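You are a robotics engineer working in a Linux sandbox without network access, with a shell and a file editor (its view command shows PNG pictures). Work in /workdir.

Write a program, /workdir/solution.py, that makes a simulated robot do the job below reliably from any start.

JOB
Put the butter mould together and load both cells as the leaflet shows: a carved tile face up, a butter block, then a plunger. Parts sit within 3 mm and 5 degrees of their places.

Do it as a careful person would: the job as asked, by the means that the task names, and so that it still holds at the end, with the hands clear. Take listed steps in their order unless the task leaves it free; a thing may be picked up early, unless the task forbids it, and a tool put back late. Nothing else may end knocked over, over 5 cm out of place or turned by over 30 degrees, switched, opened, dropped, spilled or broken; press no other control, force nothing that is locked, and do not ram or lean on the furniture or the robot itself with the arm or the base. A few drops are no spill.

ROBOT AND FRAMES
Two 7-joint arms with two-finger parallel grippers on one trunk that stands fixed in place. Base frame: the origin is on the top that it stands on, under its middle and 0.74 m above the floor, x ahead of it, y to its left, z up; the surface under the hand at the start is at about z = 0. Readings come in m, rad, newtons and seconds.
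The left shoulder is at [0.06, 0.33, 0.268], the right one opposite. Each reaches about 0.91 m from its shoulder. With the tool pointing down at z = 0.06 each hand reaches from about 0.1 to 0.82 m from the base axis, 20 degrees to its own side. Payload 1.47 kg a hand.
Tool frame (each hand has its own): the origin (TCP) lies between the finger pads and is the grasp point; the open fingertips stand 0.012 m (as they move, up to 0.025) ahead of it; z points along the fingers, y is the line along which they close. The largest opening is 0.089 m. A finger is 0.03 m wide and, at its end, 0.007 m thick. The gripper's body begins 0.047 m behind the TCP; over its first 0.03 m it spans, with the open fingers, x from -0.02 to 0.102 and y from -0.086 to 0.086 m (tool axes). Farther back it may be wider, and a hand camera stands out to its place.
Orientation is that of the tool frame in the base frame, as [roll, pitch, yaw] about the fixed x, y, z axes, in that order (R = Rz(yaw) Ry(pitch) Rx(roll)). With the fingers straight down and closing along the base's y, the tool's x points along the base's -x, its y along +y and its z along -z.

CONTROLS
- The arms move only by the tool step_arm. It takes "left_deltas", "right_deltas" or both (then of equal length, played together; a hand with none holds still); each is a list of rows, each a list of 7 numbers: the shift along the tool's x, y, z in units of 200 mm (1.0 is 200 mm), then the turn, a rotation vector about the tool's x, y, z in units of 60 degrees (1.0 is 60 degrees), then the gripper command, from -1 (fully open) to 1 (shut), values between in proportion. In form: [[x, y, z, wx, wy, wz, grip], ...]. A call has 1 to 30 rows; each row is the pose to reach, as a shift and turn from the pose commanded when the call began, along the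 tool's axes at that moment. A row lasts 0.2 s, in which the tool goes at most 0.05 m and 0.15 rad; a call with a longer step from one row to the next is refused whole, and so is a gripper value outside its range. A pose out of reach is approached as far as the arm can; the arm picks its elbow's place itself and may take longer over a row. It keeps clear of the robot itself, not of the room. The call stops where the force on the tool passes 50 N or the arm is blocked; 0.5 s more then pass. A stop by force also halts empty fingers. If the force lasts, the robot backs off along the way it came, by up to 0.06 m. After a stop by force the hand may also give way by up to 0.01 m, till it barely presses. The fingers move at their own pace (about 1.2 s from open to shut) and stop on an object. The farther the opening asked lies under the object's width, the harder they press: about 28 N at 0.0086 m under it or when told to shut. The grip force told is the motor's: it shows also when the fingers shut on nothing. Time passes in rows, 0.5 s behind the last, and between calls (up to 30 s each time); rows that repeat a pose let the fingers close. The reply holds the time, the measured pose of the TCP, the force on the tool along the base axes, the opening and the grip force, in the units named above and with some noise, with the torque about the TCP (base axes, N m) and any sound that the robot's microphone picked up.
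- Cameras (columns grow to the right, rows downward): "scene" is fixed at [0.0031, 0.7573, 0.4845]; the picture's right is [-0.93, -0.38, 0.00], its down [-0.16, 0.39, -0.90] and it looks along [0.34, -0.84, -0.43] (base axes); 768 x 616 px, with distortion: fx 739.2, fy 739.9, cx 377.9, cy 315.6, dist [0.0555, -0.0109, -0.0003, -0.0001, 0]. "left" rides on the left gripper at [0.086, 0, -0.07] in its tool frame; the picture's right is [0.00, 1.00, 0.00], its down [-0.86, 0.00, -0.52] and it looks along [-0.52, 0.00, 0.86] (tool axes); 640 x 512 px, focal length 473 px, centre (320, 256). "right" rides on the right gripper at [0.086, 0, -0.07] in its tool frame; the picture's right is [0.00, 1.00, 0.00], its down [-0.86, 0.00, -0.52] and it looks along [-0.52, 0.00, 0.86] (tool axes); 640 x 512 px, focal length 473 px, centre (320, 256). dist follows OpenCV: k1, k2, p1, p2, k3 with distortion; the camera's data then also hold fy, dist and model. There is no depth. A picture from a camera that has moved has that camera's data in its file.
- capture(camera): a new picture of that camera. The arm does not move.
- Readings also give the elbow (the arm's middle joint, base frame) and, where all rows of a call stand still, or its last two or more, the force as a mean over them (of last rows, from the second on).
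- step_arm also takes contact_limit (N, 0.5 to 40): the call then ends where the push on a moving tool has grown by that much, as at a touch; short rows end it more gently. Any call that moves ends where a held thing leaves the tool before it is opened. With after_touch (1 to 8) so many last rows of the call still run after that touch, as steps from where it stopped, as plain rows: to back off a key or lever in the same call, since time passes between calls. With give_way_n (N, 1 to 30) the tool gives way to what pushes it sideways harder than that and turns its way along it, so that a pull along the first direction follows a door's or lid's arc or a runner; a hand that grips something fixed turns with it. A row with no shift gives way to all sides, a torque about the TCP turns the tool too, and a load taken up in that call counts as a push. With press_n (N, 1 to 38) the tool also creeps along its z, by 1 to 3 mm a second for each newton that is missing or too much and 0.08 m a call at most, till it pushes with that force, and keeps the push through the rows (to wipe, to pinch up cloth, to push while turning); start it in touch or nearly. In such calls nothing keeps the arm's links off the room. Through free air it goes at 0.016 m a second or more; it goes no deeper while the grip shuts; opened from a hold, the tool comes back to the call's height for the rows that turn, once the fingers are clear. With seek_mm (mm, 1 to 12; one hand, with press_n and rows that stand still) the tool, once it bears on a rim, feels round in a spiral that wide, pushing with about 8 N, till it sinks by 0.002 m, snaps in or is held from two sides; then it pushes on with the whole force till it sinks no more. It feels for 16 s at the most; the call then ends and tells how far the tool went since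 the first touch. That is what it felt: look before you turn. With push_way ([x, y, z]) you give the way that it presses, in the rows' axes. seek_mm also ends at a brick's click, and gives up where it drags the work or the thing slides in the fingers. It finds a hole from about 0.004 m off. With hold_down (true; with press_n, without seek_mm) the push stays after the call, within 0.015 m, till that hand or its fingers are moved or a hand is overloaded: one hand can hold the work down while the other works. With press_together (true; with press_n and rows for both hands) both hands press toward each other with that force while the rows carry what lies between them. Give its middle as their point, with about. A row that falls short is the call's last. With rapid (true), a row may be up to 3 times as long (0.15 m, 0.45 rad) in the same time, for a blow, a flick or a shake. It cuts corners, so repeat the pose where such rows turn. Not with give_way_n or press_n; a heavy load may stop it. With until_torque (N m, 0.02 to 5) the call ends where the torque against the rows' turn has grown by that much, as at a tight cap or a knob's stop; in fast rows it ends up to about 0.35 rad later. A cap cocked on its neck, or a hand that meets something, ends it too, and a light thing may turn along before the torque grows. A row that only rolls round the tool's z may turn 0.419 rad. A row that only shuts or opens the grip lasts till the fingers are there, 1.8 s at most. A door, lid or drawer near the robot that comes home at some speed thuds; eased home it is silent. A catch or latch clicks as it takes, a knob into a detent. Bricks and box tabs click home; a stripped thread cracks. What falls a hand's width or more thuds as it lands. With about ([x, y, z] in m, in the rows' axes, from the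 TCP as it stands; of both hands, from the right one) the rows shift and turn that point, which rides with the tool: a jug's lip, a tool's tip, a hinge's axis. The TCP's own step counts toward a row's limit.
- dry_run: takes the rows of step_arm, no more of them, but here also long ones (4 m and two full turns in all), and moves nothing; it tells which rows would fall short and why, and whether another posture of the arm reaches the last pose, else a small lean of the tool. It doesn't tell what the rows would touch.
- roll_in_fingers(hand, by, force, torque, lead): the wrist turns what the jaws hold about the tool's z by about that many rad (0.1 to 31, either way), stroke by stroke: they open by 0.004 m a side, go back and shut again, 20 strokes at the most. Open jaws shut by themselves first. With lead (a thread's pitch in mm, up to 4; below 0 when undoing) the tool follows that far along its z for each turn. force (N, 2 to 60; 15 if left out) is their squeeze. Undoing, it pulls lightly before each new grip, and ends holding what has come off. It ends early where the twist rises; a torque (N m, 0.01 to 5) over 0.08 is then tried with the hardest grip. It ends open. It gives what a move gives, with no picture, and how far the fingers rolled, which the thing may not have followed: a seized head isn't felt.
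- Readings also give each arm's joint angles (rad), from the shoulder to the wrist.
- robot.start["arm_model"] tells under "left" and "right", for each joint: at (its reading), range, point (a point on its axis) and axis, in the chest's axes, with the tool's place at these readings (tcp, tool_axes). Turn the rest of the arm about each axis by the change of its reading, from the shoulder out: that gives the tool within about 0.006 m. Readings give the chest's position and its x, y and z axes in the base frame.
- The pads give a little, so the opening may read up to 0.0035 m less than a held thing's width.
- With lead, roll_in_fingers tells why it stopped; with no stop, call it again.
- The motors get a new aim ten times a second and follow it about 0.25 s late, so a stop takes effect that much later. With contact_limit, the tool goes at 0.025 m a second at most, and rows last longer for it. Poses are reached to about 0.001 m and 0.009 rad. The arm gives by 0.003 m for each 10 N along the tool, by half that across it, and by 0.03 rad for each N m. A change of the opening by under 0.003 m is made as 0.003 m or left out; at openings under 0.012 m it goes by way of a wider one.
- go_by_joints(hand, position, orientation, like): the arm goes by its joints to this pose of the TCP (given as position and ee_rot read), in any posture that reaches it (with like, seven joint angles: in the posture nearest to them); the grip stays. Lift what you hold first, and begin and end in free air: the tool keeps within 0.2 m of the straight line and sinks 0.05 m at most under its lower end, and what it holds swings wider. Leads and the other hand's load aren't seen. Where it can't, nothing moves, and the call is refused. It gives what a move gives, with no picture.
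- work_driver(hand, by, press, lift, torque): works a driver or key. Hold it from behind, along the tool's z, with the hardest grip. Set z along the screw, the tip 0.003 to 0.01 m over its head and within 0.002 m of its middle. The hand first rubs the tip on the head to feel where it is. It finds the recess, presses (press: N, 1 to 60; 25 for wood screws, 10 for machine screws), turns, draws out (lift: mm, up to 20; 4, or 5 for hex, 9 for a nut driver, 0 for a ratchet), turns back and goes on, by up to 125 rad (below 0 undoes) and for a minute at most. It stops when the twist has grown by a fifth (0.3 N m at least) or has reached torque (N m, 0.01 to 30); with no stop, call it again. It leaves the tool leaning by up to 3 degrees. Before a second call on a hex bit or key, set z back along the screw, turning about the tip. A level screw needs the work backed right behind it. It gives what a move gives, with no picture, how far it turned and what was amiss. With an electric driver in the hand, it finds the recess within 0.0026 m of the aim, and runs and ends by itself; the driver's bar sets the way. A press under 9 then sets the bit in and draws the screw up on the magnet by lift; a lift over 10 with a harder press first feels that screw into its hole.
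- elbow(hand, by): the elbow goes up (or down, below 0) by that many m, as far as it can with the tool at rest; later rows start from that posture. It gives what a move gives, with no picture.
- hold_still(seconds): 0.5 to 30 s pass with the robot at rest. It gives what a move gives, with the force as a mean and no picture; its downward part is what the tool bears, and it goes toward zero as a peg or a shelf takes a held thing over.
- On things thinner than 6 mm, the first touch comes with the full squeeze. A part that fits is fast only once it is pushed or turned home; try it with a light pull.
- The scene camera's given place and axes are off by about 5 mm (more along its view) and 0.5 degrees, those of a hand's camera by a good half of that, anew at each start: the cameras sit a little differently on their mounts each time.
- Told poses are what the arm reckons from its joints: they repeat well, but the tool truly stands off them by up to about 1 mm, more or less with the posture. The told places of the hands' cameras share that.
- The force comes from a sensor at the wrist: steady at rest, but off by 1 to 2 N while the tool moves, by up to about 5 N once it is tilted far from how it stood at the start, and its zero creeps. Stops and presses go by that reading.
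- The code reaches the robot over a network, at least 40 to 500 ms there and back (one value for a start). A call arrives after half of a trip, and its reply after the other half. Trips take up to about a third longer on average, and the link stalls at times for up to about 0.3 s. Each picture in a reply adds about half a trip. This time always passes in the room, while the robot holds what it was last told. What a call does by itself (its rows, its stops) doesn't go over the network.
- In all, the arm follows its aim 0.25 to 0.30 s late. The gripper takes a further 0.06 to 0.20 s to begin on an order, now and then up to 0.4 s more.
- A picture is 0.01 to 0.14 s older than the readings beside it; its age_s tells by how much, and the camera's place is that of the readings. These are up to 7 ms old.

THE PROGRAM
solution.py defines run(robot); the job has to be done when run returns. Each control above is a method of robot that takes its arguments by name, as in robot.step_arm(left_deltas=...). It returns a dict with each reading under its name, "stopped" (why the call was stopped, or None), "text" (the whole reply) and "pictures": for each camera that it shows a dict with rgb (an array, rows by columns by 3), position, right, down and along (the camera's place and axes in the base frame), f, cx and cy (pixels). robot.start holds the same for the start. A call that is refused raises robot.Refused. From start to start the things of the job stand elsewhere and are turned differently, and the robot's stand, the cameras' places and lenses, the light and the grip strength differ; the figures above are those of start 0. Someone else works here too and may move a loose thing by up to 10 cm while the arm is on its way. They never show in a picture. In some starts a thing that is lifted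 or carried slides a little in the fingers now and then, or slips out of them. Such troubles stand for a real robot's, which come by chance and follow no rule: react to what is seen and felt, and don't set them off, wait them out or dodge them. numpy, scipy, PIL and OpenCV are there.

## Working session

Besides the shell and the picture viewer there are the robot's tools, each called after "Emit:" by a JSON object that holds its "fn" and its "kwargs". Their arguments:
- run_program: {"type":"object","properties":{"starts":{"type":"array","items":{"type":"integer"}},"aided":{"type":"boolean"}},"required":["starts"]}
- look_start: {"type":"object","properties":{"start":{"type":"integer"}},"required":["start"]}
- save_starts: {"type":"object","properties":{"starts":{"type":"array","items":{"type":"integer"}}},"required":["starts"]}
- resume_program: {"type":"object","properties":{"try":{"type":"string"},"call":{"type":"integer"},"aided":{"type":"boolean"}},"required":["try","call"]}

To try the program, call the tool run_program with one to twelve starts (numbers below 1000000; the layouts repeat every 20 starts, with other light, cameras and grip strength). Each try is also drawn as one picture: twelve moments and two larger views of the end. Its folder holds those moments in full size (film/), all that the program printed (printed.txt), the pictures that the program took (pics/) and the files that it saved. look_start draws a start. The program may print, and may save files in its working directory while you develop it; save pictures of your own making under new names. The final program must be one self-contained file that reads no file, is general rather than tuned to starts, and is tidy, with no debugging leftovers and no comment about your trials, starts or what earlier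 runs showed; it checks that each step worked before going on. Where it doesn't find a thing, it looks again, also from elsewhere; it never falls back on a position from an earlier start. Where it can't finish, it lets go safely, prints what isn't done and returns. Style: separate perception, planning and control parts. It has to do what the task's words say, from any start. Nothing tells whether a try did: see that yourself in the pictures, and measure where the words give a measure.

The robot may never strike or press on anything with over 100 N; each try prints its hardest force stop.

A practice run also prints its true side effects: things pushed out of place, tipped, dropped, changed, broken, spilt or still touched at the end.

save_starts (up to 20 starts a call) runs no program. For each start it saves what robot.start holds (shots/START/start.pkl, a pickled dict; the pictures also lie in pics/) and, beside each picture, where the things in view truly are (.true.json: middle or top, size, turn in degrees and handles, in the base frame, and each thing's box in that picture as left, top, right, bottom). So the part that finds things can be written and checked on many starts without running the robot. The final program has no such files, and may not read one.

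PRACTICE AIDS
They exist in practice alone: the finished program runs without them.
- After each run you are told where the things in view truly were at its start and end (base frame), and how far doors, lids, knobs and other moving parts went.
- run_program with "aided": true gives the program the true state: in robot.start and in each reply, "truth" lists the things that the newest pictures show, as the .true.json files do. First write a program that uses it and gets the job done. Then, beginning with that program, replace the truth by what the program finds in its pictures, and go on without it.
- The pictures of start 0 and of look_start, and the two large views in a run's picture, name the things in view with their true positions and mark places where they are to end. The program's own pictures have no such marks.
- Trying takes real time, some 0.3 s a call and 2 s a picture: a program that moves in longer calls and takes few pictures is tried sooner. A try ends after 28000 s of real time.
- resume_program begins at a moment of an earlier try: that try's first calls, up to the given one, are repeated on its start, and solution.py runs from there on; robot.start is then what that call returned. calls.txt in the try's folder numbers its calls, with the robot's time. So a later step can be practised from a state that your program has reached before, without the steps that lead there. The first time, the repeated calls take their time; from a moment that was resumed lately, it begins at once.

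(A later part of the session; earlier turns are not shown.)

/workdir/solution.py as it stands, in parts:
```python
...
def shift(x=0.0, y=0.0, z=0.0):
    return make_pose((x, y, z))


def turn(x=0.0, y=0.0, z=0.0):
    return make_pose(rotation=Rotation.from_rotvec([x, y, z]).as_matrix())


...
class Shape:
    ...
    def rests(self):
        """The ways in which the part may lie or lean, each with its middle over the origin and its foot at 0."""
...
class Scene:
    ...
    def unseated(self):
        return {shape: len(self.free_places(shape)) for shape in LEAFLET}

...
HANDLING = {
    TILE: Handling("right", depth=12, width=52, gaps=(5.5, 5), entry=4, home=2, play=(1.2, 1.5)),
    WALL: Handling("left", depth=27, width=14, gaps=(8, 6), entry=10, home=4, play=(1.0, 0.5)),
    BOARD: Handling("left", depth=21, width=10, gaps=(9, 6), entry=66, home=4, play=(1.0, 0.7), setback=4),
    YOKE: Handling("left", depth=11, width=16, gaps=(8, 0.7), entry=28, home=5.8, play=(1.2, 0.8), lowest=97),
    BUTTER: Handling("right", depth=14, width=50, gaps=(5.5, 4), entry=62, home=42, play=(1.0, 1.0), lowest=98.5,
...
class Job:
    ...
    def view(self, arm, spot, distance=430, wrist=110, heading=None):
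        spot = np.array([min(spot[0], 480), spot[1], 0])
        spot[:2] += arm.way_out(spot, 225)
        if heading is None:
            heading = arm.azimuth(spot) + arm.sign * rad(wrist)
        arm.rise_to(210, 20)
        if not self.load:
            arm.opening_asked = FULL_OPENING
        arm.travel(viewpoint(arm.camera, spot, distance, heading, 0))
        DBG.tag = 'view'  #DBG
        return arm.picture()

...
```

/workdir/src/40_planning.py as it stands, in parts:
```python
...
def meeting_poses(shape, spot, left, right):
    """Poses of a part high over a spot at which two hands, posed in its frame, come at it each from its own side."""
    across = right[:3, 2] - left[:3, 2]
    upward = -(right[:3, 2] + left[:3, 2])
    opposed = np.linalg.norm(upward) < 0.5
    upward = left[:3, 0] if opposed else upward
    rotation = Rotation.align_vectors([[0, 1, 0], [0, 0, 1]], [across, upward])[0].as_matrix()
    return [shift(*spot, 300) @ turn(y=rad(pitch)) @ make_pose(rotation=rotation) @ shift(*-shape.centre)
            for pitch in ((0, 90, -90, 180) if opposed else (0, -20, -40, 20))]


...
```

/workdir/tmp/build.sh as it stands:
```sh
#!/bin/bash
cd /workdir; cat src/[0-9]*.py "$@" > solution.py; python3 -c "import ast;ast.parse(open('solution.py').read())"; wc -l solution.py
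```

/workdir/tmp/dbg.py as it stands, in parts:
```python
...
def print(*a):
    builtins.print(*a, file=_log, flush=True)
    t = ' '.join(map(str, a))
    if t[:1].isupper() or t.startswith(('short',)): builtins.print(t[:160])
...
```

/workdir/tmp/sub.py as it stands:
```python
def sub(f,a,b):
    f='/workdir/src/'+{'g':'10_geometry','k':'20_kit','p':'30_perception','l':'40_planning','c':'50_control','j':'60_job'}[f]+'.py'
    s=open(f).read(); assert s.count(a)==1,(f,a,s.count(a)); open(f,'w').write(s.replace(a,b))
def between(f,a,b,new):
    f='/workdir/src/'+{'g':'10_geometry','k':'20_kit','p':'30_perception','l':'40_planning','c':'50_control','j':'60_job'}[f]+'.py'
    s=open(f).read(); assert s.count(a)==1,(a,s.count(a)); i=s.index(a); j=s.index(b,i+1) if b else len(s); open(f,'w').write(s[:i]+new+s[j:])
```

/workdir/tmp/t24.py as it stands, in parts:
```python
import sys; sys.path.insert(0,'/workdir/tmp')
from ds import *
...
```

Emit:
{"fn": "run_program", "kwargs": {"starts": [215,200,201,202,203,204,206,207,208,209,212,213]}}

```text
start 215: the program crashed; ended at 0 s after 0 calls; force stops 0; side effects: none; picture: runs/031_start215/film.png
truly, at the start (base frame, m): mould base middle [0.406, -0.079, 0.015], turned -87.0 degrees; long mould wall middle [0.452, 0.255, 0.042], turned -82.0 degrees; long mould wall middle [0.402, 0.249, 0.042], turned 98.0 degrees; cross board middle [0.31, 0.226, 0.041], turned -82.0 degrees; cross board middle [0.316, 0.177, 0.041], turned -82.0 degrees; cross board middle [0.323, 0.127, 0.041], turned -82.0 degrees; mould yoke middle [0.302, 0.341, 0.022], turned -82.0 degrees; mould yoke middle [0.309, 0.287, 0.022], turned -82.0 degrees; carved tile middle [0.413, -0.292, 0.012], turned -84.0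 degrees; butter block middle [0.416, -0.387, 0.024], turned -91.0 degrees; butter plunger middle [0.419, -0.482, 0.03], turned -88.0 degrees; butter block middle [0.294, -0.38, 0.024], turned 6.0 degrees; butter plunger middle [0.309, -0.486, 0.03], turned -83.0 degrees; mould leaflet middle [0.701, -0.089, 0.133], turned -88.0 degrees; print tray middle [0.361, -0.389, 0.006], turned -88.0 degrees; wall tray middle [0.368, 0.244, 0.006], turned -82.0 degrees
truly, at the end (base frame, m): mould base middle [0.406, -0.079, 0.015], turned -87.0 degrees; long mould wall middle [0.452, 0.255, 0.042], turned -82.0 degrees; long mould wall middle [0.402, 0.249, 0.042], turned 98.0 degrees; cross board middle [0.31, 0.226, 0.041], turned -82.0 degrees; cross board middle [0.316, 0.177, 0.041], turned -82.0 degrees; cross board middle [0.323, 0.127, 0.041], turned -82.0 degrees; mould yoke middle [0.302, 0.341, 0.022], turned -82.0 degrees; mould yoke middle [0.309, 0.287, 0.022], turned -82.0 degrees; carved tile middle [0.413, -0.292, 0.012], turned -84.0 degrees; butter block middle [0.416, -0.387, 0.024], turned -91.0 degrees; butter plunger middle [0.419, -0.482, 0.03], turned -88.0 degrees; butter block middle [0.294, -0.38, 0.024], turned 6.0 degrees; butter plunger middle [0.309, -0.486, 0.03], turned -83.0 degrees; mould leaflet middle [0.701, -0.089, 0.133], turned -88.0 degrees; print tray middle [0.361, -0.389, 0.006], turned -88.0 degrees; wall tray middle [0.368, 0.244, 0.006], turned -82.0 degrees
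Traceback (most recent call last):
  File "solution.py", line 1793, in run
    _run(robot)
    ~~~~^^^^^^^
  File "solution.py", line 1754, in run
    job.assemble()
    ~~~~~~~~~~~~^^
  File "solution.py", line 1732, in assemble
    self.survey()
    ~~~~~~~~~~~^^
  File "solution.py", line 1388, in survey
    pictures = self.overview()
  File "solution.py", line 1369, in overview
    pictures += [self.view(arm, (x, y), heading=arm.sign * rad(90)) for x in columns for y in rows]
                 ~~~~~~~~~^^^^^^^^^^^^^^^^^^^^^^^^^^^^^^^^^^^^^^^^^
  File "solution.py", line 1355, in view
    spot[:2] += arm.way_out(spot, 225)
numpy._core._exceptions._UFuncOutputCastingError: Cannot cast ufunc 'add' output from dtype('float64') to dtype('int64') with casting rule 'same_kind'

start 200: the program crashed; ended at 0 s after 0 calls; force stops 0; side effects: none; picture: runs/031_start200/film.png
truly, at the start (base frame, m): mould base middle [0.394, -0.105, 0.015], turned 12.0 degrees; long mould wall middle [0.403, 0.256, 0.042], turned -68.0 degrees; long mould wall middle [0.357, 0.237, 0.042], turned 112.0 degrees; cross board middle [0.272, 0.192, 0.041], turned -68.0 degrees; cross board middle [0.291, 0.146, 0.041], turned -68.0 degrees; cross board middle [0.31, 0.1, 0.041], turned -68.0 degrees; mould yoke middle [0.237, 0.302, 0.022], turned -68.0 degrees; mould yoke middle [0.257, 0.251, 0.022], turned -68.0 degrees; carved tile middle [0.418, -0.284, 0.012], turned -88.0 degrees; butter block middle [0.415, -0.379, 0.024], turned -95.0 degrees; butter plunger middle [0.412, -0.474, 0.03], turned -92.0 degrees; carved tile middle [0.308, -0.28, 0.012], turned -97.0 degrees; butter block middle [0.267, -0.382, 0.024], turned 76.0 degrees; butter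 plunger middle [0.302, -0.47, 0.03], turned -87.0 degrees; print tray middle [0.359, -0.377, 0.006], turned -92.0 degrees; wall tray middle [0.324, 0.224, 0.006], turned -68.0 degrees
truly, at the end (base frame, m): mould base middle [0.394, -0.105, 0.015], turned 12.0 degrees; long mould wall middle [0.403, 0.256, 0.042], turned -68.0 degrees; long mould wall middle [0.357, 0.237, 0.042], turned 112.0 degrees; cross board middle [0.272, 0.192, 0.041], turned -68.0 degrees; cross board middle [0.291, 0.146, 0.041], turned -68.0 degrees; cross board middle [0.31, 0.1, 0.041], turned -68.0 degrees; mould yoke middle [0.237, 0.302, 0.022], turned -68.0 degrees; mould yoke middle [0.257, 0.251, 0.022], turned -68.0 degrees; carved tile middle [0.418, -0.284, 0.012], turned -88.0 degrees; butter block middle [0.415, -0.379, 0.024], turned -95.0 degrees; butter plunger middle [0.412, -0.474, 0.03], turned -92.0 degrees; carved tile middle [0.308, -0.28, 0.012], turned -97.0 degrees; butter block middle [0.267, -0.382, 0.024], turned 76.0 degrees; butter plunger middle [0.302, -0.47, 0.03], turned -87.0 degrees; print tray middle [0.359, -0.377, 0.006], turned -92.0 degrees; wall tray middle [0.324, 0.224, 0.006], turned -68.0 degrees
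Traceback (most recent call last):
  File "solution.py", line 1793, in run
    _run(robot)
    ~~~~^^^^^^^
  File "solution.py", line 1754, in run
    job.assemble()
    ~~~~~~~~~~~~^^
  File "solution.py", line 1732, in assemble
    self.survey()
    ~~~~~~~~~~~^^
  File "solution.py", line 1388, in survey
    pictures = self.overview()
  File "solution.py", line 1369, in overview
    pictures += [self.view(arm, (x, y), heading=arm.sign * rad(90)) for x in columns for y in rows]
                 ~~~~~~~~~^^^^^^^^^^^^^^^^^^^^^^^^^^^^^^^^^^^^^^^^^
  File "solution.py", line 1355, in view
    spot[:2] += arm.way_out(spot, 225)
numpy._core._exceptions._UFuncOutputCastingError: Cannot cast ufunc 'add' output from dtype('float64') to dtype('int64') with casting rule 'same_kind'

start 201: the program crashed; ended at 0 s after 0 calls; force stops 0; side effects: none; picture: runs/031_start201/film.png
truly, at the start (base frame, m): mould base middle [0.328, 0.044, 0.015], turned 14.0 degrees; long mould wall middle [0.382, 0.35, 0.042], turned -79.0 degrees; long mould wall middle [0.333, 0.341, 0.042], turned 101.0 degrees; cross board middle [0.242, 0.313, 0.041], turned -79.0 degrees; cross board middle [0.251, 0.264, 0.041], turned -79.0 degrees; cross board middle [0.26, 0.215, 0.041], turned -79.0 degrees; mould yoke middle [0.228, 0.428, 0.022], turned -79.0 degrees; mould yoke middle [0.238, 0.374, 0.022], turned -79.0 degrees; carved tile middle [0.359, -0.193, 0.012], turned -89.0 degrees; butter block middle [0.354, -0.288, 0.024], turned -96.0 degrees; butter plunger middle [0.348, -0.383, 0.03], turned -93.0 degrees; carved tile middle [0.219, -0.176, 0.012], turned 146.0 degrees; wall tray middle [0.299, 0.334, 0.006], turned -79.0 degrees; mould leaflet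 middle [0.64, 0.059, 0.133], turned -93.0 degrees; print tray middle [0.299, -0.285, 0.006], turned -93.0 degrees
truly, at the end (base frame, m): mould base middle [0.328, 0.044, 0.015], turned 14.0 degrees; long mould wall middle [0.382, 0.35, 0.042], turned -79.0 degrees; long mould wall middle [0.333, 0.341, 0.042], turned 101.0 degrees; cross board middle [0.242, 0.313, 0.041], turned -79.0 degrees; cross board middle [0.251, 0.264, 0.041], turned -79.0 degrees; cross board middle [0.26, 0.215, 0.041], turned -79.0 degrees; mould yoke middle [0.228, 0.428, 0.022], turned -79.0 degrees; mould yoke middle [0.238, 0.374, 0.022], turned -79.0 degrees; carved tile middle [0.359, -0.193, 0.012], turned -89.0 degrees; butter block middle [0.354, -0.288, 0.024], turned -96.0 degrees; butter plunger middle [0.348, -0.383, 0.03], turned -93.0 degrees; carved tile middle [0.219, -0.176, 0.012], turned 146.0 degrees; wall tray middle [0.299, 0.334, 0.006], turned -79.0 degrees; mould leaflet middle [0.64, 0.059, 0.133], turned -93.0 degrees; print tray middle [0.299, -0.285, 0.006], turned -93.0 degrees
Traceback (most recent call last):
  File "solution.py", line 1793, in run
    _run(robot)
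    ~~~~^^^^^^^
  File "solution.py", line 1754, in run
    job.assemble()
    ~~~~~~~~~~~~^^
  File "solution.py", line 1732, in assemble
    self.survey()
    ~~~~~~~~~~~^^
  File "solution.py", line 1388, in survey
    pictures = self.overview()
  File "solution.py", line 1369, in overview
    pictures += [self.view(arm, (x, y), heading=arm.sign * rad(90)) for x in columns for y in rows]
                 ~~~~~~~~~^^^^^^^^^^^^^^^^^^^^^^^^^^^^^^^^^^^^^^^^^
  File "solution.py", line 1355, in view
    spot[:2] += arm.way_out(spot, 225)
numpy._core._exceptions._UFuncOutputCastingError: Cannot cast ufunc 'add' output from dtype('float64') to dtype('int64') with casting rule 'same_kind'

start 202: the program crashed; ended at 0 s after 0 calls; force stops 0; side effects: none; picture: runs/031_start202/film.png
truly, at the start (base frame, m): mould base middle [0.368, -0.063, 0.015], turned -18.0 degrees; long mould wall middle [0.443, 0.229, 0.042], turned -89.0 degrees; long mould wall middle [0.393, 0.229, 0.042], turned 91.0 degrees; cross board middle [0.298, 0.218, 0.041], turned -89.0 degrees; cross board middle [0.299, 0.168, 0.041], turned -89.0 degrees; cross board middle [0.299, 0.118, 0.041], turned -89.0 degrees; mould yoke middle [0.305, 0.333, 0.022], turned -89.0 degrees; mould yoke middle [0.305, 0.278, 0.022], turned -89.0 degrees; carved tile middle [0.415, -0.28, 0.012], turned -85.0 degrees; butter block middle [0.418, -0.375, 0.024], turned -92.0 degrees; butter plunger middle [0.42, -0.47, 0.03], turned -89.0 degrees; carved tile middle [0.305, -0.282, 0.012], turned -94.0 degrees; butter block middle [0.308, -0.377, 0.024], turned -85.0 degrees; butter plunger middle [0.31, -0.472, 0.03], turned -84.0 degrees; print tray middle [0.363, -0.376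, 0.006], turned -89.0 degrees; mould leaflet middle [0.683, -0.173, 0.133], turned -88.0 degrees
truly, at the end (base frame, m): mould base middle [0.368, -0.063, 0.015], turned -18.0 degrees; long mould wall middle [0.443, 0.229, 0.042], turned -89.0 degrees; long mould wall middle [0.393, 0.229, 0.042], turned 91.0 degrees; cross board middle [0.298, 0.218, 0.041], turned -89.0 degrees; cross board middle [0.299, 0.168, 0.041], turned -89.0 degrees; cross board middle [0.299, 0.118, 0.041], turned -89.0 degrees; mould yoke middle [0.305, 0.333, 0.022], turned -89.0 degrees; mould yoke middle [0.305, 0.278, 0.022], turned -89.0 degrees; carved tile middle [0.415, -0.28, 0.012], turned -85.0 degrees; butter block middle [0.418, -0.375, 0.024], turned -92.0 degrees; butter plunger middle [0.42, -0.47, 0.03], turned -89.0 degrees; carved tile middle [0.305, -0.282, 0.012], turned -94.0 degrees; butter block middle [0.308, -0.377, 0.024], turned -85.0 degrees; butter plunger middle [0.31, -0.472, 0.03], turned -84.0 degrees; print tray middle [0.363, -0.376, 0.006], turned -89.0 degrees; mould leaflet middle [0.683, -0.173, 0.133], turned -88.0 degrees
Traceback (most recent call last):
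  File "solution.py", line 1793, in run
    _run(robot)
    ~~~~^^^^^^^
  File "solution.py", line 1754, in run
    job.assemble()
    ~~~~~~~~~~~~^^
  File "solution.py", line 1732, in assemble
    self.survey()
    ~~~~~~~~~~~^^
  File "solution.py", line 1388, in survey
    pictures = self.overview()
  File "solution.py", line 1369, in overview
    pictures += [self.view(arm, (x, y), heading=arm.sign * rad(90)) for x in columns for y in rows]
                 ~~~~~~~~~^^^^^^^^^^^^^^^^^^^^^^^^^^^^^^^^^^^^^^^^^
  File "solution.py", line 1355, in view
    spot[:2] += arm.way_out(spot, 225)
numpy._core._exceptions._UFuncOutputCastingError: Cannot cast ufunc 'add' output from dtype('float64') to dtype('int64') with casting rule 'same_kind'

start 203: the program crashed; ended at 0 s after 0 calls; force stops 0; side effects: none; picture: runs/031_start203/film.png
truly, at the start (base frame, m): mould base middle [0.33, -0.08, 0.015], turned -164.0 degrees; long mould wall middle [0.44, 0.211, 0.042], turned -86.0 degrees; long mould wall middle [0.39, 0.207, 0.042], turned 94.0 degrees; cross board middle [0.296, 0.19, 0.041], turned -86.0 degrees; cross board middle [0.3, 0.14, 0.041], turned -86.0 degrees; cross board middle [0.304, 0.09, 0.041], turned -86.0 degrees; mould yoke middle [0.295, 0.305, 0.022], turned -86.0 degrees; mould yoke middle [0.3, 0.25, 0.022], turned -86.0 degrees; carved tile middle [0.401, -0.292, 0.012], turned -80.0 degrees; butter block middle [0.411, -0.387, 0.024], turned -87.0 degrees; butter plunger middle [0.421, -0.481, 0.03], turned -84.0 degrees; carved tile middle [0.292, -0.304, 0.012], turned -89.0 degrees; butter block middle [0.302, -0.399, 0.024], turned -80.0 degrees; butter plunger middle [0.312, -0.493, 0.03], turned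 -79.0 degrees; wall tray middle [0.355, 0.205, 0.006], turned -86.0 degrees; print tray middle [0.356, -0.393, 0.006], turned -84.0 degrees
truly, at the end (base frame, m): mould base middle [0.33, -0.08, 0.015], turned -164.0 degrees; long mould wall middle [0.44, 0.211, 0.042], turned -86.0 degrees; long mould wall middle [0.39, 0.207, 0.042], turned 94.0 degrees; cross board middle [0.296, 0.19, 0.041], turned -86.0 degrees; cross board middle [0.3, 0.14, 0.041], turned -86.0 degrees; cross board middle [0.304, 0.09, 0.041], turned -86.0 degrees; mould yoke middle [0.295, 0.305, 0.022], turned -86.0 degrees; mould yoke middle [0.3, 0.25, 0.022], turned -86.0 degrees; carved tile middle [0.401, -0.292, 0.012], turned -80.0 degrees; butter block middle [0.411, -0.387, 0.024], turned -87.0 degrees; butter plunger middle [0.421, -0.481, 0.03], turned -84.0 degrees; carved tile middle [0.292, -0.304, 0.012], turned -89.0 degrees; butter block middle [0.302, -0.399, 0.024], turned -80.0 degrees; butter plunger middle [0.312, -0.493, 0.03], turned -79.0 degrees; wall tray middle [0.355, 0.205, 0.006], turned -86.0 degrees; print tray middle [0.356, -0.393, 0.006], turned -84.0 degrees
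Traceback (most recent call last):
  File "solution.py", line 1793, in run
    _run(robot)
    ~~~~^^^^^^^
  File "solution.py", line 1754, in run
    job.assemble()
    ~~~~~~~~~~~~^^
  File "solution.py", line 1732, in assemble
    self.survey()
    ~~~~~~~~~~~^^
  File "solution.py", line 1388, in survey
    pictures = self.overview()
  File "solution.py", line 1369, in overview
    pictures += [self.view(arm, (x, y), heading=arm.sign * rad(90)) for x in columns for y in rows]
                 ~~~~~~~~~^^^^^^^^^^^^^^^^^^^^^^^^^^^^^^^^^^^^^^^^^
  File "solution.py", line 1355, in view
    spot[:2] += arm.way_out(spot, 225)
numpy._core._exceptions._UFuncOutputCastingError: Cannot cast ufunc 'add' output from dtype('float64') to dtype('int64') with casting rule 'same_kind'

start 204: the program crashed; ended at 0 s after 0 calls; force stops 0; side effects: none; picture: runs/031_start204/film.png
truly, at the start (base frame, m): mould base middle [0.356, -0.052, 0.015], turned -12.0 degrees; long mould wall middle [0.404, 0.271, 0.042], turned -84.0 degrees; long mould wall middle [0.354, 0.266, 0.042], turned 96.0 degrees; cross board middle [0.261, 0.246, 0.041], turned -84.0 degrees; cross board middle [0.266, 0.196, 0.041], turned -84.0 degrees; cross board middle [0.272, 0.146, 0.041], turned -84.0 degrees; mould yoke middle [0.256, 0.361, 0.022], turned -84.0 degrees; mould yoke middle [0.262, 0.306, 0.022], turned -84.0 degrees; carved tile middle [0.36, -0.292, 0.012], turned -86.0 degrees; butter block middle [0.36, -0.387, 0.024], turned -93.0 degrees; butter plunger middle [0.36, -0.482, 0.03], turned -90.0 degrees; carved tile middle [0.25, -0.292, 0.012], turned -95.0 degrees; butter block middle [0.25, -0.387, 0.024], turned -86.0 degrees; butter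 plunger middle [0.25, -0.482, 0.03], turned -85.0 degrees; wall tray middle [0.319, 0.262, 0.006], turned -84.0 degrees; print tray middle [0.305, -0.387, 0.006], turned -90.0 degrees
truly, at the end (base frame, m): mould base middle [0.356, -0.052, 0.015], turned -12.0 degrees; long mould wall middle [0.404, 0.271, 0.042], turned -84.0 degrees; long mould wall middle [0.354, 0.266, 0.042], turned 96.0 degrees; cross board middle [0.261, 0.246, 0.041], turned -84.0 degrees; cross board middle [0.266, 0.196, 0.041], turned -84.0 degrees; cross board middle [0.272, 0.146, 0.041], turned -84.0 degrees; mould yoke middle [0.256, 0.361, 0.022], turned -84.0 degrees; mould yoke middle [0.262, 0.306, 0.022], turned -84.0 degrees; carved tile middle [0.36, -0.292, 0.012], turned -86.0 degrees; butter block middle [0.36, -0.387, 0.024], turned -93.0 degrees; butter plunger middle [0.36, -0.482, 0.03], turned -90.0 degrees; carved tile middle [0.25, -0.292, 0.012], turned -95.0 degrees; butter block middle [0.25, -0.387, 0.024], turned -86.0 degrees; butter plunger middle [0.25, -0.482, 0.03], turned -85.0 degrees; wall tray middle [0.319, 0.262, 0.006], turned -84.0 degrees; print tray middle [0.305, -0.387, 0.006], turned -90.0 degrees
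Traceback (most recent call last):
  File "solution.py", line 1793, in run
    _run(robot)
    ~~~~^^^^^^^
  File "solution.py", line 1754, in run
    job.assemble()
    ~~~~~~~~~~~~^^
  File "solution.py", line 1732, in assemble
    self.survey()
    ~~~~~~~~~~~^^
  File "solution.py", line 1388, in survey
    pictures = self.overview()
  File "solution.py", line 1369, in overview
    pictures += [self.view(arm, (x, y), heading=arm.sign * rad(90)) for x in columns for y in rows]
                 ~~~~~~~~~^^^^^^^^^^^^^^^^^^^^^^^^^^^^^^^^^^^^^^^^^
  File "solution.py", line 1355, in view
    spot[:2] += arm.way_out(spot, 225)
numpy._core._exceptions._UFuncOutputCastingError: Cannot cast ufunc 'add' output from dtype('float64') to dtype('int64') with casting rule 'same_kind'

start 206: the program crashed; ended at 0 s after 0 calls; force stops 0; side effects: none; picture: runs/031_start206/film.png
truly, at the start (base frame, m): mould base middle [0.323, 0.037, 0.015], turned -76.0 degrees; long mould wall middle [0.417, 0.357, 0.042], turned -92.0 degrees; long mould wall middle [0.367, 0.359, 0.042], turned 88.0 degrees; cross board middle [0.272, 0.352, 0.041], turned -92.0 degrees; cross board middle [0.271, 0.302, 0.041], turned -92.0 degrees; cross board middle [0.269, 0.252, 0.041], turned -92.0 degrees; mould yoke middle [0.284, 0.466, 0.022], turned -92.0 degrees; mould yoke middle [0.282, 0.411, 0.022], turned -92.0 degrees; carved tile middle [0.41, -0.193, 0.012], turned -85.0 degrees; butter block middle [0.412, -0.288, 0.024], turned -92.0 degrees; butter plunger middle [0.414, -0.383, 0.03], turned -89.0 degrees; carved tile middle [0.3, -0.195, 0.012], turned -94.0 degrees; butter block middle [0.262, -0.285, 0.024], turned 5.0 degrees; butter plunger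 middle [0.304, -0.385, 0.03], turned -84.0 degrees; mould leaflet middle [0.667, 0.006, 0.133], turned -95.0 degrees; print tray middle [0.357, -0.289, 0.006], turned -89.0 degrees
truly, at the end (base frame, m): mould base middle [0.323, 0.037, 0.015], turned -76.0 degrees; long mould wall middle [0.417, 0.357, 0.042], turned -92.0 degrees; long mould wall middle [0.367, 0.359, 0.042], turned 88.0 degrees; cross board middle [0.272, 0.352, 0.041], turned -92.0 degrees; cross board middle [0.271, 0.302, 0.041], turned -92.0 degrees; cross board middle [0.269, 0.252, 0.041], turned -92.0 degrees; mould yoke middle [0.284, 0.466, 0.022], turned -92.0 degrees; mould yoke middle [0.282, 0.411, 0.022], turned -92.0 degrees; carved tile middle [0.41, -0.193, 0.012], turned -85.0 degrees; butter block middle [0.412, -0.288, 0.024], turned -92.0 degrees; butter plunger middle [0.414, -0.383, 0.03], turned -89.0 degrees; carved tile middle [0.3, -0.195, 0.012], turned -94.0 degrees; butter block middle [0.262, -0.285, 0.024], turned 5.0 degrees; butter plunger middle [0.304, -0.385, 0.03], turned -84.0 degrees; mould leaflet middle [0.667, 0.006, 0.133], turned -95.0 degrees; print tray middle [0.357, -0.289, 0.006], turned -89.0 degrees
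Traceback (most recent call last):
  File "solution.py", line 1793, in run
    _run(robot)
    ~~~~^^^^^^^
  File "solution.py", line 1754, in run
    job.assemble()
    ~~~~~~~~~~~~^^
  File "solution.py", line 1732, in assemble
    self.survey()
    ~~~~~~~~~~~^^
  File "solution.py", line 1388, in survey
    pictures = self.overview()
  File "solution.py", line 1369, in overview
    pictures += [self.view(arm, (x, y), heading=arm.sign * rad(90)) for x in columns for y in rows]
                 ~~~~~~~~~^^^^^^^^^^^^^^^^^^^^^^^^^^^^^^^^^^^^^^^^^
  File "solution.py", line 1355, in view
    spot[:2] += arm.way_out(spot, 225)
numpy._core._exceptions._UFuncOutputCastingError: Cannot cast ufunc 'add' output from dtype('float64') to dtype('int64') with casting rule 'same_kind'

start 207: the program crashed; ended at 0 s after 0 calls; force stops 0; side effects: none; picture: runs/031_start207/film.png
truly, at the start (base frame, m): mould base middle [0.266, -0.041, 0.015], turned -163.0 degrees; long mould wall middle [0.368, 0.321, 0.042], turned -73.0 degrees; long mould wall middle [0.321, 0.307, 0.042], turned 107.0 degrees; cross board middle [0.233, 0.269, 0.041], turned -73.0 degrees; cross board middle [0.247, 0.221, 0.041], turned -73.0 degrees; cross board middle [0.262, 0.174, 0.041], turned -73.0 degrees; mould yoke middle [0.207, 0.382, 0.022], turned -73.0 degrees; mould yoke middle [0.223, 0.329, 0.022], turned -73.0 degrees; carved tile middle [0.343, -0.234, 0.012], turned -81.0 degrees; butter block middle [0.351, -0.329, 0.024], turned -88.0 degrees; butter plunger middle [0.36, -0.423, 0.03], turned -85.0 degrees; carved tile middle [0.232, -0.264, 0.012], turned -104.0 degrees; butter block middle [0.236, -0.361, 0.024], turned 26.0 degrees; butter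 plunger middle [0.25, -0.433, 0.03], turned -80.0 degrees; print tray middle [0.296, -0.334, 0.006], turned -85.0 degrees; mould leaflet middle [0.626, 0.055, 0.133], turned -94.0 degrees
truly, at the end (base frame, m): mould base middle [0.266, -0.041, 0.015], turned -163.0 degrees; long mould wall middle [0.368, 0.321, 0.042], turned -73.0 degrees; long mould wall middle [0.321, 0.307, 0.042], turned 107.0 degrees; cross board middle [0.233, 0.269, 0.041], turned -73.0 degrees; cross board middle [0.247, 0.221, 0.041], turned -73.0 degrees; cross board middle [0.262, 0.174, 0.041], turned -73.0 degrees; mould yoke middle [0.207, 0.382, 0.022], turned -73.0 degrees; mould yoke middle [0.223, 0.329, 0.022], turned -73.0 degrees; carved tile middle [0.343, -0.234, 0.012], turned -81.0 degrees; butter block middle [0.351, -0.329, 0.024], turned -88.0 degrees; butter plunger middle [0.36, -0.423, 0.03], turned -85.0 degrees; carved tile middle [0.232, -0.264, 0.012], turned -104.0 degrees; butter block middle [0.236, -0.361, 0.024], turned 26.0 degrees; butter plunger middle [0.25, -0.433, 0.03], turned -80.0 degrees; print tray middle [0.296, -0.334, 0.006], turned -85.0 degrees; mould leaflet middle [0.626, 0.055, 0.133], turned -94.0 degrees
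Traceback (most recent call last):
  File "solution.py", line 1793, in run
    _run(robot)
    ~~~~^^^^^^^
  File "solution.py", line 1754, in run
    job.assemble()
    ~~~~~~~~~~~~^^
  File "solution.py", line 1732, in assemble
    self.survey()
    ~~~~~~~~~~~^^
  File "solution.py", line 1388, in survey
    pictures = self.overview()
  File "solution.py", line 1369, in overview
    pictures += [self.view(arm, (x, y), heading=arm.sign * rad(90)) for x in columns for y in rows]
                 ~~~~~~~~~^^^^^^^^^^^^^^^^^^^^^^^^^^^^^^^^^^^^^^^^^
  File "solution.py", line 1355, in view
    spot[:2] += arm.way_out(spot, 225)
numpy._core._exceptions._UFuncOutputCastingError: Cannot cast ufunc 'add' output from dtype('float64') to dtype('int64') with casting rule 'same_kind'

start 208: the program crashed; ended at 0 s after 0 calls; force stops 0; side effects: none; picture: runs/031_start208/film.png
truly, at the start (base frame, m): mould base middle [0.377, 0.034, 0.015], turned -35.0 degrees; long mould wall middle [0.445, 0.34, 0.042], turned -90.0 degrees; long mould wall middle [0.395, 0.34, 0.042], turned 90.0 degrees; cross board middle [0.3, 0.33, 0.041], turned -90.0 degrees; cross board middle [0.3, 0.28, 0.041], turned -90.0 degrees; cross board middle [0.3, 0.23, 0.041], turned -90.0 degrees; mould yoke middle [0.308, 0.445, 0.022], turned -90.0 degrees; mould yoke middle [0.308, 0.39, 0.022], turned -90.0 degrees; carved tile middle [0.405, -0.188, 0.012], turned -89.0 degrees; butter block middle [0.4, -0.283, 0.024], turned -96.0 degrees; butter plunger middle [0.395, -0.378, 0.03], turned -93.0 degrees; carved tile middle [0.295, -0.183, 0.012], turned -98.0 degrees; butter block middle [0.29, -0.278, 0.024], turned -89.0 degrees; butter plunger middle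 [0.286, -0.372, 0.03], turned -88.0 degrees; wall tray middle [0.36, 0.34, 0.006], turned -90.0 degrees; print tray middle [0.345, -0.28, 0.006], turned -93.0 degrees
truly, at the end (base frame, m): mould base middle [0.377, 0.034, 0.015], turned -35.0 degrees; long mould wall middle [0.445, 0.34, 0.042], turned -90.0 degrees; long mould wall middle [0.395, 0.34, 0.042], turned 90.0 degrees; cross board middle [0.3, 0.33, 0.041], turned -90.0 degrees; cross board middle [0.3, 0.28, 0.041], turned -90.0 degrees; cross board middle [0.3, 0.23, 0.041], turned -90.0 degrees; mould yoke middle [0.308, 0.445, 0.022], turned -90.0 degrees; mould yoke middle [0.308, 0.39, 0.022], turned -90.0 degrees; carved tile middle [0.405, -0.188, 0.012], turned -89.0 degrees; butter block middle [0.4, -0.283, 0.024], turned -96.0 degrees; butter plunger middle [0.395, -0.378, 0.03], turned -93.0 degrees; carved tile middle [0.295, -0.183, 0.012], turned -98.0 degrees; butter block middle [0.29, -0.278, 0.024], turned -89.0 degrees; butter plunger middle [0.286, -0.372, 0.03], turned -88.0 degrees; wall tray middle [0.36, 0.34, 0.006], turned -90.0 degrees; print tray middle [0.345, -0.28, 0.006], turned -93.0 degrees
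Traceback (most recent call last):
  File "solution.py", line 1793, in run
    _run(robot)
    ~~~~^^^^^^^
  File "solution.py", line 1754, in run
    job.assemble()
    ~~~~~~~~~~~~^^
  File "solution.py", line 1732, in assemble
    self.survey()
    ~~~~~~~~~~~^^
  File "solution.py", line 1388, in survey
    pictures = self.overview()
  File "solution.py", line 1369, in overview
    pictures += [self.view(arm, (x, y), heading=arm.sign * rad(90)) for x in columns for y in rows]
                 ~~~~~~~~~^^^^^^^^^^^^^^^^^^^^^^^^^^^^^^^^^^^^^^^^^
  File "solution.py", line 1355, in view
    spot[:2] += arm.way_out(spot, 225)
numpy._core._exceptions._UFuncOutputCastingError: Cannot cast ufunc 'add' output from dtype('float64') to dtype('int64') with casting rule 'same_kind'

start 209: the program crashed; ended at 0 s after 0 calls; force stops 0; side effects: none; picture: runs/031_start209/film.png
truly, at the start (base frame, m): mould base middle [0.322, 0.031, 0.015], turned 91.0 degrees; long mould wall middle [0.366, 0.347, 0.042], turned -84.0 degrees; long mould wall middle [0.316, 0.342, 0.042], turned 96.0 degrees; cross board middle [0.223, 0.321, 0.041], turned -84.0 degrees; cross board middle [0.228, 0.272, 0.041], turned -84.0 degrees; cross board middle [0.234, 0.222, 0.041], turned -84.0 degrees; mould yoke middle [0.218, 0.436, 0.022], turned -84.0 degrees; mould yoke middle [0.224, 0.382, 0.022], turned -84.0 degrees; carved tile middle [0.365, -0.185, 0.012], turned -86.0 degrees; butter block middle [0.365, -0.28, 0.024], turned -93.0 degrees; butter plunger middle [0.365, -0.375, 0.03], turned -90.0 degrees; carved tile middle [0.259, -0.225, 0.012], turned -97.0 degrees; butter block middle [0.155, -0.247, 0.02], turned -173.0 degrees; butter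 plunger middle [0.255, -0.375, 0.03], turned -85.0 degrees; mould leaflet middle [0.581, 0.136, 0.133], turned -90.0 degrees; wall tray middle [0.281, 0.338, 0.006], turned -84.0 degrees
truly, at the end (base frame, m): mould base middle [0.322, 0.031, 0.015], turned 91.0 degrees; long mould wall middle [0.366, 0.347, 0.042], turned -84.0 degrees; long mould wall middle [0.316, 0.342, 0.042], turned 96.0 degrees; cross board middle [0.223, 0.321, 0.041], turned -84.0 degrees; cross board middle [0.228, 0.272, 0.041], turned -84.0 degrees; cross board middle [0.234, 0.222, 0.041], turned -84.0 degrees; mould yoke middle [0.218, 0.436, 0.022], turned -84.0 degrees; mould yoke middle [0.224, 0.382, 0.022], turned -84.0 degrees; carved tile middle [0.365, -0.185, 0.012], turned -86.0 degrees; butter block middle [0.365, -0.28, 0.024], turned -93.0 degrees; butter plunger middle [0.365, -0.375, 0.03], turned -90.0 degrees; carved tile middle [0.259, -0.225, 0.012], turned -97.0 degrees; butter block middle [0.155, -0.247, 0.02], turned -173.0 degrees; butter plunger middle [0.255, -0.375, 0.03], turned -85.0 degrees; mould leaflet middle [0.581, 0.136, 0.133], turned -90.0 degrees; wall tray middle [0.281, 0.338, 0.006], turned -84.0 degrees
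Traceback (most recent call last):
  File "solution.py", line 1793, in run
    _run(robot)
    ~~~~^^^^^^^
  File "solution.py", line 1754, in run
    job.assemble()
    ~~~~~~~~~~~~^^
  File "solution.py", line 1732, in assemble
    self.survey()
    ~~~~~~~~~~~^^
  File "solution.py", line 1388, in survey
    pictures = self.overview()
  File "solution.py", line 1369, in overview
    pictures += [self.view(arm, (x, y), heading=arm.sign * rad(90)) for x in columns for y in rows]
                 ~~~~~~~~~^^^^^^^^^^^^^^^^^^^^^^^^^^^^^^^^^^^^^^^^^
  File "solution.py", line 1355, in view
    spot[:2] += arm.way_out(spot, 225)
numpy._core._exceptions._UFuncOutputCastingError: Cannot cast ufunc 'add' output from dtype('float64') to dtype('int64') with casting rule 'same_kind'

start 212: the program crashed; ended at 0 s after 0 calls; force stops 0; side effects: none; picture: runs/031_start212/film.png
truly, at the start (base frame, m): mould base middle [0.36, -0.079, 0.015], turned -87.0 degrees; long mould wall middle [0.371, 0.24, 0.042], turned -88.0 degrees; long mould wall middle [0.321, 0.239, 0.042], turned 92.0 degrees; cross board middle [0.226, 0.226, 0.041], turned -88.0 degrees; cross board middle [0.228, 0.176, 0.041], turned -88.0 degrees; cross board middle [0.23, 0.126, 0.041], turned -88.0 degrees; mould yoke middle [0.23, 0.341, 0.022], turned -88.0 degrees; mould yoke middle [0.232, 0.286, 0.022], turned -88.0 degrees; carved tile middle [0.354, -0.292, 0.012], turned -83.0 degrees; butter block middle [0.359, -0.387, 0.024], turned -90.0 degrees; butter plunger middle [0.365, -0.482, 0.03], turned -87.0 degrees; carved tile middle [0.244, -0.298, 0.012], turned -92.0 degrees; butter block middle [0.249, -0.393, 0.024], turned -83.0 degrees; butter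 plunger middle [0.255, -0.488, 0.03], turned -82.0 degrees; mould leaflet middle [0.603, 0.043, 0.133], turned -89.0 degrees; print tray middle [0.304, -0.39, 0.006], turned -87.0 degrees
truly, at the end (base frame, m): mould base middle [0.36, -0.079, 0.015], turned -87.0 degrees; long mould wall middle [0.371, 0.24, 0.042], turned -88.0 degrees; long mould wall middle [0.321, 0.239, 0.042], turned 92.0 degrees; cross board middle [0.226, 0.226, 0.041], turned -88.0 degrees; cross board middle [0.228, 0.176, 0.041], turned -88.0 degrees; cross board middle [0.23, 0.126, 0.041], turned -88.0 degrees; mould yoke middle [0.23, 0.341, 0.022], turned -88.0 degrees; mould yoke middle [0.232, 0.286, 0.022], turned -88.0 degrees; carved tile middle [0.354, -0.292, 0.012], turned -83.0 degrees; butter block middle [0.359, -0.387, 0.024], turned -90.0 degrees; butter plunger middle [0.365, -0.482, 0.03], turned -87.0 degrees; carved tile middle [0.244, -0.298, 0.012], turned -92.0 degrees; butter block middle [0.249, -0.393, 0.024], turned -83.0 degrees; butter plunger middle [0.255, -0.488, 0.03], turned -82.0 degrees; mould leaflet middle [0.603, 0.043, 0.133], turned -89.0 degrees; print tray middle [0.304, -0.39, 0.006], turned -87.0 degrees
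Traceback (most recent call last):
  File "solution.py", line 1793, in run
    _run(robot)
    ~~~~^^^^^^^
  File "solution.py", line 1754, in run
    job.assemble()
    ~~~~~~~~~~~~^^
  File "solution.py", line 1732, in assemble
    self.survey()
    ~~~~~~~~~~~^^
  File "solution.py", line 1388, in survey
    pictures = self.overview()
  File "solution.py", line 1369, in overview
    pictures += [self.view(arm, (x, y), heading=arm.sign * rad(90)) for x in columns for y in rows]
                 ~~~~~~~~~^^^^^^^^^^^^^^^^^^^^^^^^^^^^^^^^^^^^^^^^^
  File "solution.py", line 1355, in view
    spot[:2] += arm.way_out(spot, 225)
numpy._core._exceptions._UFuncOutputCastingError: Cannot cast ufunc 'add' output from dtype('float64') to dtype('int64') with casting rule 'same_kind'

start 213: the program crashed; ended at 0 s after 0 calls; force stops 0; side effects: none; picture: runs/031_start213/film.png
truly, at the start (base frame, m): mould base middle [0.363, -0.074, 0.015], turned 46.0 degrees; long mould wall middle [0.419, 0.266, 0.042], turned -80.0 degrees; long mould wall middle [0.369, 0.257, 0.042], turned 100.0 degrees; cross board middle [0.277, 0.231, 0.041], turned -80.0 degrees; cross board middle [0.286, 0.182, 0.041], turned -80.0 degrees; cross board middle [0.294, 0.133, 0.041], turned -80.0 degrees; mould yoke middle [0.266, 0.346, 0.022], turned -80.0 degrees; mould yoke middle [0.275, 0.292, 0.022], turned -80.0 degrees; carved tile middle [0.397, -0.294, 0.012], turned -83.0 degrees; butter block middle [0.402, -0.389, 0.024], turned -90.0 degrees; butter plunger middle [0.406, -0.484, 0.03], turned -87.0 degrees; carved tile middle [0.287, -0.3, 0.012], turned -92.0 degrees; butter block middle [0.292, -0.394, 0.024], turned -83.0 degrees; butter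 plunger middle [0.297, -0.489, 0.03], turned -82.0 degrees; print tray middle [0.347, -0.392, 0.006], turned -87.0 degrees; wall tray middle [0.335, 0.251, 0.006], turned -80.0 degrees
truly, at the end (base frame, m): mould base middle [0.363, -0.074, 0.015], turned 46.0 degrees; long mould wall middle [0.419, 0.266, 0.042], turned -80.0 degrees; long mould wall middle [0.369, 0.257, 0.042], turned 100.0 degrees; cross board middle [0.277, 0.231, 0.041], turned -80.0 degrees; cross board middle [0.286, 0.182, 0.041], turned -80.0 degrees; cross board middle [0.294, 0.133, 0.041], turned -80.0 degrees; mould yoke middle [0.266, 0.346, 0.022], turned -80.0 degrees; mould yoke middle [0.275, 0.292, 0.022], turned -80.0 degrees; carved tile middle [0.397, -0.294, 0.012], turned -83.0 degrees; butter block middle [0.402, -0.389, 0.024], turned -90.0 degrees; butter plunger middle [0.406, -0.484, 0.03], turned -87.0 degrees; carved tile middle [0.287, -0.3, 0.012], turned -92.0 degrees; butter block middle [0.292, -0.394, 0.024], turned -83.0 degrees; butter plunger middle [0.297, -0.489, 0.03], turned -82.0 degrees; print tray middle [0.347, -0.392, 0.006], turned -87.0 degrees; wall tray middle [0.335, 0.251, 0.006], turned -80.0 degrees
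Traceback (most recent call last):
  File "solution.py", line 1793, in run
    _run(robot)
    ~~~~^^^^^^^
  File "solution.py", line 1754, in run
    job.assemble()
    ~~~~~~~~~~~~^^
  File "solution.py", line 1732, in assemble
    self.survey()
    ~~~~~~~~~~~^^
  File "solution.py", line 1388, in survey
    pictures = self.overview()
  File "solution.py", line 1369, in overview
    pictures += [self.view(arm, (x, y), heading=arm.sign * rad(90)) for x in columns for y in rows]
                 ~~~~~~~~~^^^^^^^^^^^^^^^^^^^^^^^^^^^^^^^^^^^^^^^^^
  File "solution.py", line 1355, in view
    spot[:2] += arm.way_out(spot, 225)
numpy._core._exceptions._UFuncOutputCastingError: Cannot cast ufunc 'add' output from dtype('float64') to dtype('int64') with casting rule 'same_kind'
```

```bash
cd /workdir && cat > tmp/e.py <<'E'
import sys; sys.path.insert(0,'/workdir/tmp')
from sub import *
sub('j','''        spot = np.array([min(spot[0], 480), spot[1], 0])
''','''        spot = np.array([min(spot[0], 480), spot[1], 0.0])
''')
E
python3 tmp/e.py; cat > tmp/mock.py <<'E'
"""Smoke test: runs solution.py on an ideal robot, first with blank pictures, then with stubbed perception and random troubles."""
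import os,sys,pickle,copy,numpy as np,builtins,collections
os.makedirs('/tmp/mock',exist_ok=True); os.chdir('/tmp/mock')
S=pickle.load(open('/workdir/shots/0/start.pkl','rb'))
def load():
    G={'__name__':'x'}; exec(compile(open('/workdir/solution.py').read(),'/workdir/solution.py','exec'),G)
    if 'DBG' in G: G['DBG'].save=False
    return G
class Robot:
    class Refused(Exception): pass
    def __init__(s,G,rng,p):
        s.G=G; s.start=S; s.r={k:copy.copy(v) for k,v in S.items()}; s.rng=rng; s.p=p
        s.pose={d:G['make_pose'](1000*np.array(S[d+'_position']),G['Rotation'].from_euler('xyz',S[d+'_ee_rot']).as_matrix()) for d in('left','right')}
        s.mount={d:G['inverse'](s.pose[d])@G['camera_pose'](S['pictures'][d]) for d in s.pose}
    def out(s,stop=None):
        for d,P in s.pose.items():
            assert np.isfinite(P).all()
            s.r[d+'_position']=(P[:3,3]/1000).tolist(); s.r[d+'_ee_rot']=s.G['Rotation'].from_matrix(P[:3,:3]).as_euler('xyz').tolist()
        s.r['stopped']=stop; return dict(s.r)
    def step_arm(s,left_deltas=None,right_deltas=None,**o):
        import json; json.dumps([left_deltas,right_deltas,o]); stop=None
        for d,rows in(('left',left_deltas),('right',right_deltas)):
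            if rows:
                assert 1<=len(rows)<=30
                if s.rng.random()<s.p*(3 if 'contact_limit' in o else 0.2): rows=rows[:1]; stop='stopped'
                t=np.array(rows[-1]); s.pose[d]=s.pose[d]@s.G['from_twist'](np.r_[t[:3]*200,t[3:6]*np.pi/3]); s.r[d+'_grip_width']=(1-t[6])/2*.0887
        return s.out(stop)
    def go_by_joints(s,hand,position,orientation,like=None):
        import json; json.dumps([position,orientation,like])
        if s.rng.random()<0.4: raise s.Refused('no way')
        s.pose[hand]=s.G['make_pose'](1000*np.array(position),s.G['Rotation'].from_euler('xyz',orientation).as_matrix()); s.r[hand+'_joint angles']=like; return s.out()
    def capture(s,camera):
        C=s.pose[camera]@s.mount[camera]; d=dict(S['pictures'][camera]); d.update(position=C[:3,3]/1000,right=C[:3,0],down=C[:3,1],along=C[:3,2],rgb=np.full((512,640,3),100,np.uint8))
        return dict(s.out(),pictures={camera:d})
G=load(); G['run'](Robot(G,np.random.default_rng(0),0))
for seed in range(int(sys.argv[1]) if len(sys.argv)>1 else 6):
    G=load(); g=type('g',(),{k:staticmethod(v) if callable(v) else v for k,v in G.items() if not k.startswith('__')}); rng=np.random.default_rng(seed); p=0.04*(seed>0)
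    base=g.shift(380,-60)@g.turn(z=rng.uniform(0,6)); Sc=G['Scene']
    def find_base(self,pictures,extra=()): self.base=self.base or G['Thing'](g.BASE,base); return True
    def spot(shape): return g.shift(rng.uniform(180,450),rng.uniform(150,450)*(1 if g.HANDLING[shape].side=='left' else -1),4)@g.turn(z=rng.uniform(0,6))
    def find_loose(self,pictures):
        for shape,n in self.unseated().items():
            for _ in range(n-sum(t.shape is shape for t in self.loose)):
                pose=spot(shape)
                if self.seated and rng.random()<0.7: pose=pose@rng.choice(shape.rests())
                self.loose.append(G['Thing'](shape,pose))
    Sc.find_base=find_base; Sc.find_loose=find_loose; Sc.find_fallen=lambda *a:None; Sc.track_base=lambda *a:rng.random()>p; Sc.track_walls=lambda *a:None
    Sc.fit_seated=lambda self,pic,t: t.pose if rng.random()>3*p else g.shift(9)@t.pose
    G['calibrate']=lambda pictures:base; G['shows_carving']=lambda *a:rng.random()>3*p; G['locate_butter']=lambda pic,seat:seat@g.shift(rng.uniform(0,2.5))
    G['fit_pose']=lambda pics,shape,pose,*a,**k:G['Fit'](pose,float(rng.random()>p),1,99); G['fit_held']=lambda pic,shape,in_hand,*a:G['Fit'](in_hand,1,1,99)
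    G['Load'].held=property(lambda self:rng.random()>p)
    seen=collections.Counter(); bp=builtins.print; builtins.print=lambda *a,**k: bp(*a,**k) if k else seen.update([' '.join(map(str,a))[:48]])
    try: G['run'](Robot(G,rng,p))
    finally: builtins.print=bp
    print(seed,sum(seen.values()),[k for k in seen if k.startswith(('Not','The'))],flush=True)
E
tmp/build.sh tmp/dbg.py; time timeout 500 python3 tmp/mock.py 8
```

```text
1794 solution.py
Not done: the mould's base is not to be found. Not fitted: 2 x carved tile, 2 x long wall, 3 x cross board, 2 x yoke, 2 x butter block, 2 x plunger.
pictures 18 real 3
0 2 ['The mould is put together and both cells are loa']
1 10 ['The mould is put together and both cells are loa']
2 16 ['The mould is put together and both cells are loa']
3 29 ['Not done: the plunger could not be fitted. Not f']
4 5 ['The mould is put together and both cells are loa']
5 29 ['The mould is put together and both cells are loa']
6 4 ['The mould is put together and both cells are loa']
7 11 ['The mould is put together and both cells are loa']/workdir/solution.py:1542: UserWarning: Gimbal lock detected. Setting third angle to zero since it is not possible to uniquely determine all angles.
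  and taker.swing_to(pose @ grasp.pose @ shift(z=-130))):
/workdir/solution.py:1130: UserWarning: Gimbal lock detected. Setting third angle to zero since it is not possible to uniquely determine all angles.
  self.reading = control(**arguments)
/workdir/solution.py:1269: UserWarning: Gimbal lock detected. Setting third angle to zero since it is not possible to uniquely determine all angles.
  data = self.robot.capture(camera=self.side)
/workdir/solution.py:1542: UserWarning: Gimbal lock detected. Setting third angle to zero since it is not possible to uniquely determine all angles.
  and taker.swing_to(pose @ grasp.pose @ shift(z=-130))):
/workdir/solution.py:1130: UserWarning: Gimbal lock detected. Setting third angle to zero since it is not possible to uniquely determine all angles.
  self.reading = control(**arguments)
/workdir/solution.py:1269: UserWarning: Gimbal lock detected. Setting third angle to zero since it is not possible to uniquely determine all angles.
  data = self.robot.capture(camera=self.side)

real	0m28.423s
user	0m28.399s
sys	0m0.230s
```

```bash
cd /workdir && sed -i 's/((0, 90, -90, 180) if opposed/((10, 80, -80, 170) if opposed/' src/40_planning.py && tmp/build.sh tmp/dbg.py; timeout 500 python3 tmp/mock.py 6
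```

```text
1794 solution.py
Not done: the mould's base is not to be found. Not fitted: 2 x carved tile, 2 x long wall, 3 x cross board, 2 x yoke, 2 x butter block, 2 x plunger.
pictures 18 real 3
0 2 ['The mould is put together and both cells are loa']
1 10 ['The mould is put together and both cells are loa']
2 16 ['The mould is put together and both cells are loa']
3 29 ['Not done: the plunger could not be fitted. Not f']
4 5 ['The mould is put together and both cells are loa']
5 29 ['The mould is put together and both cells are loa']
```

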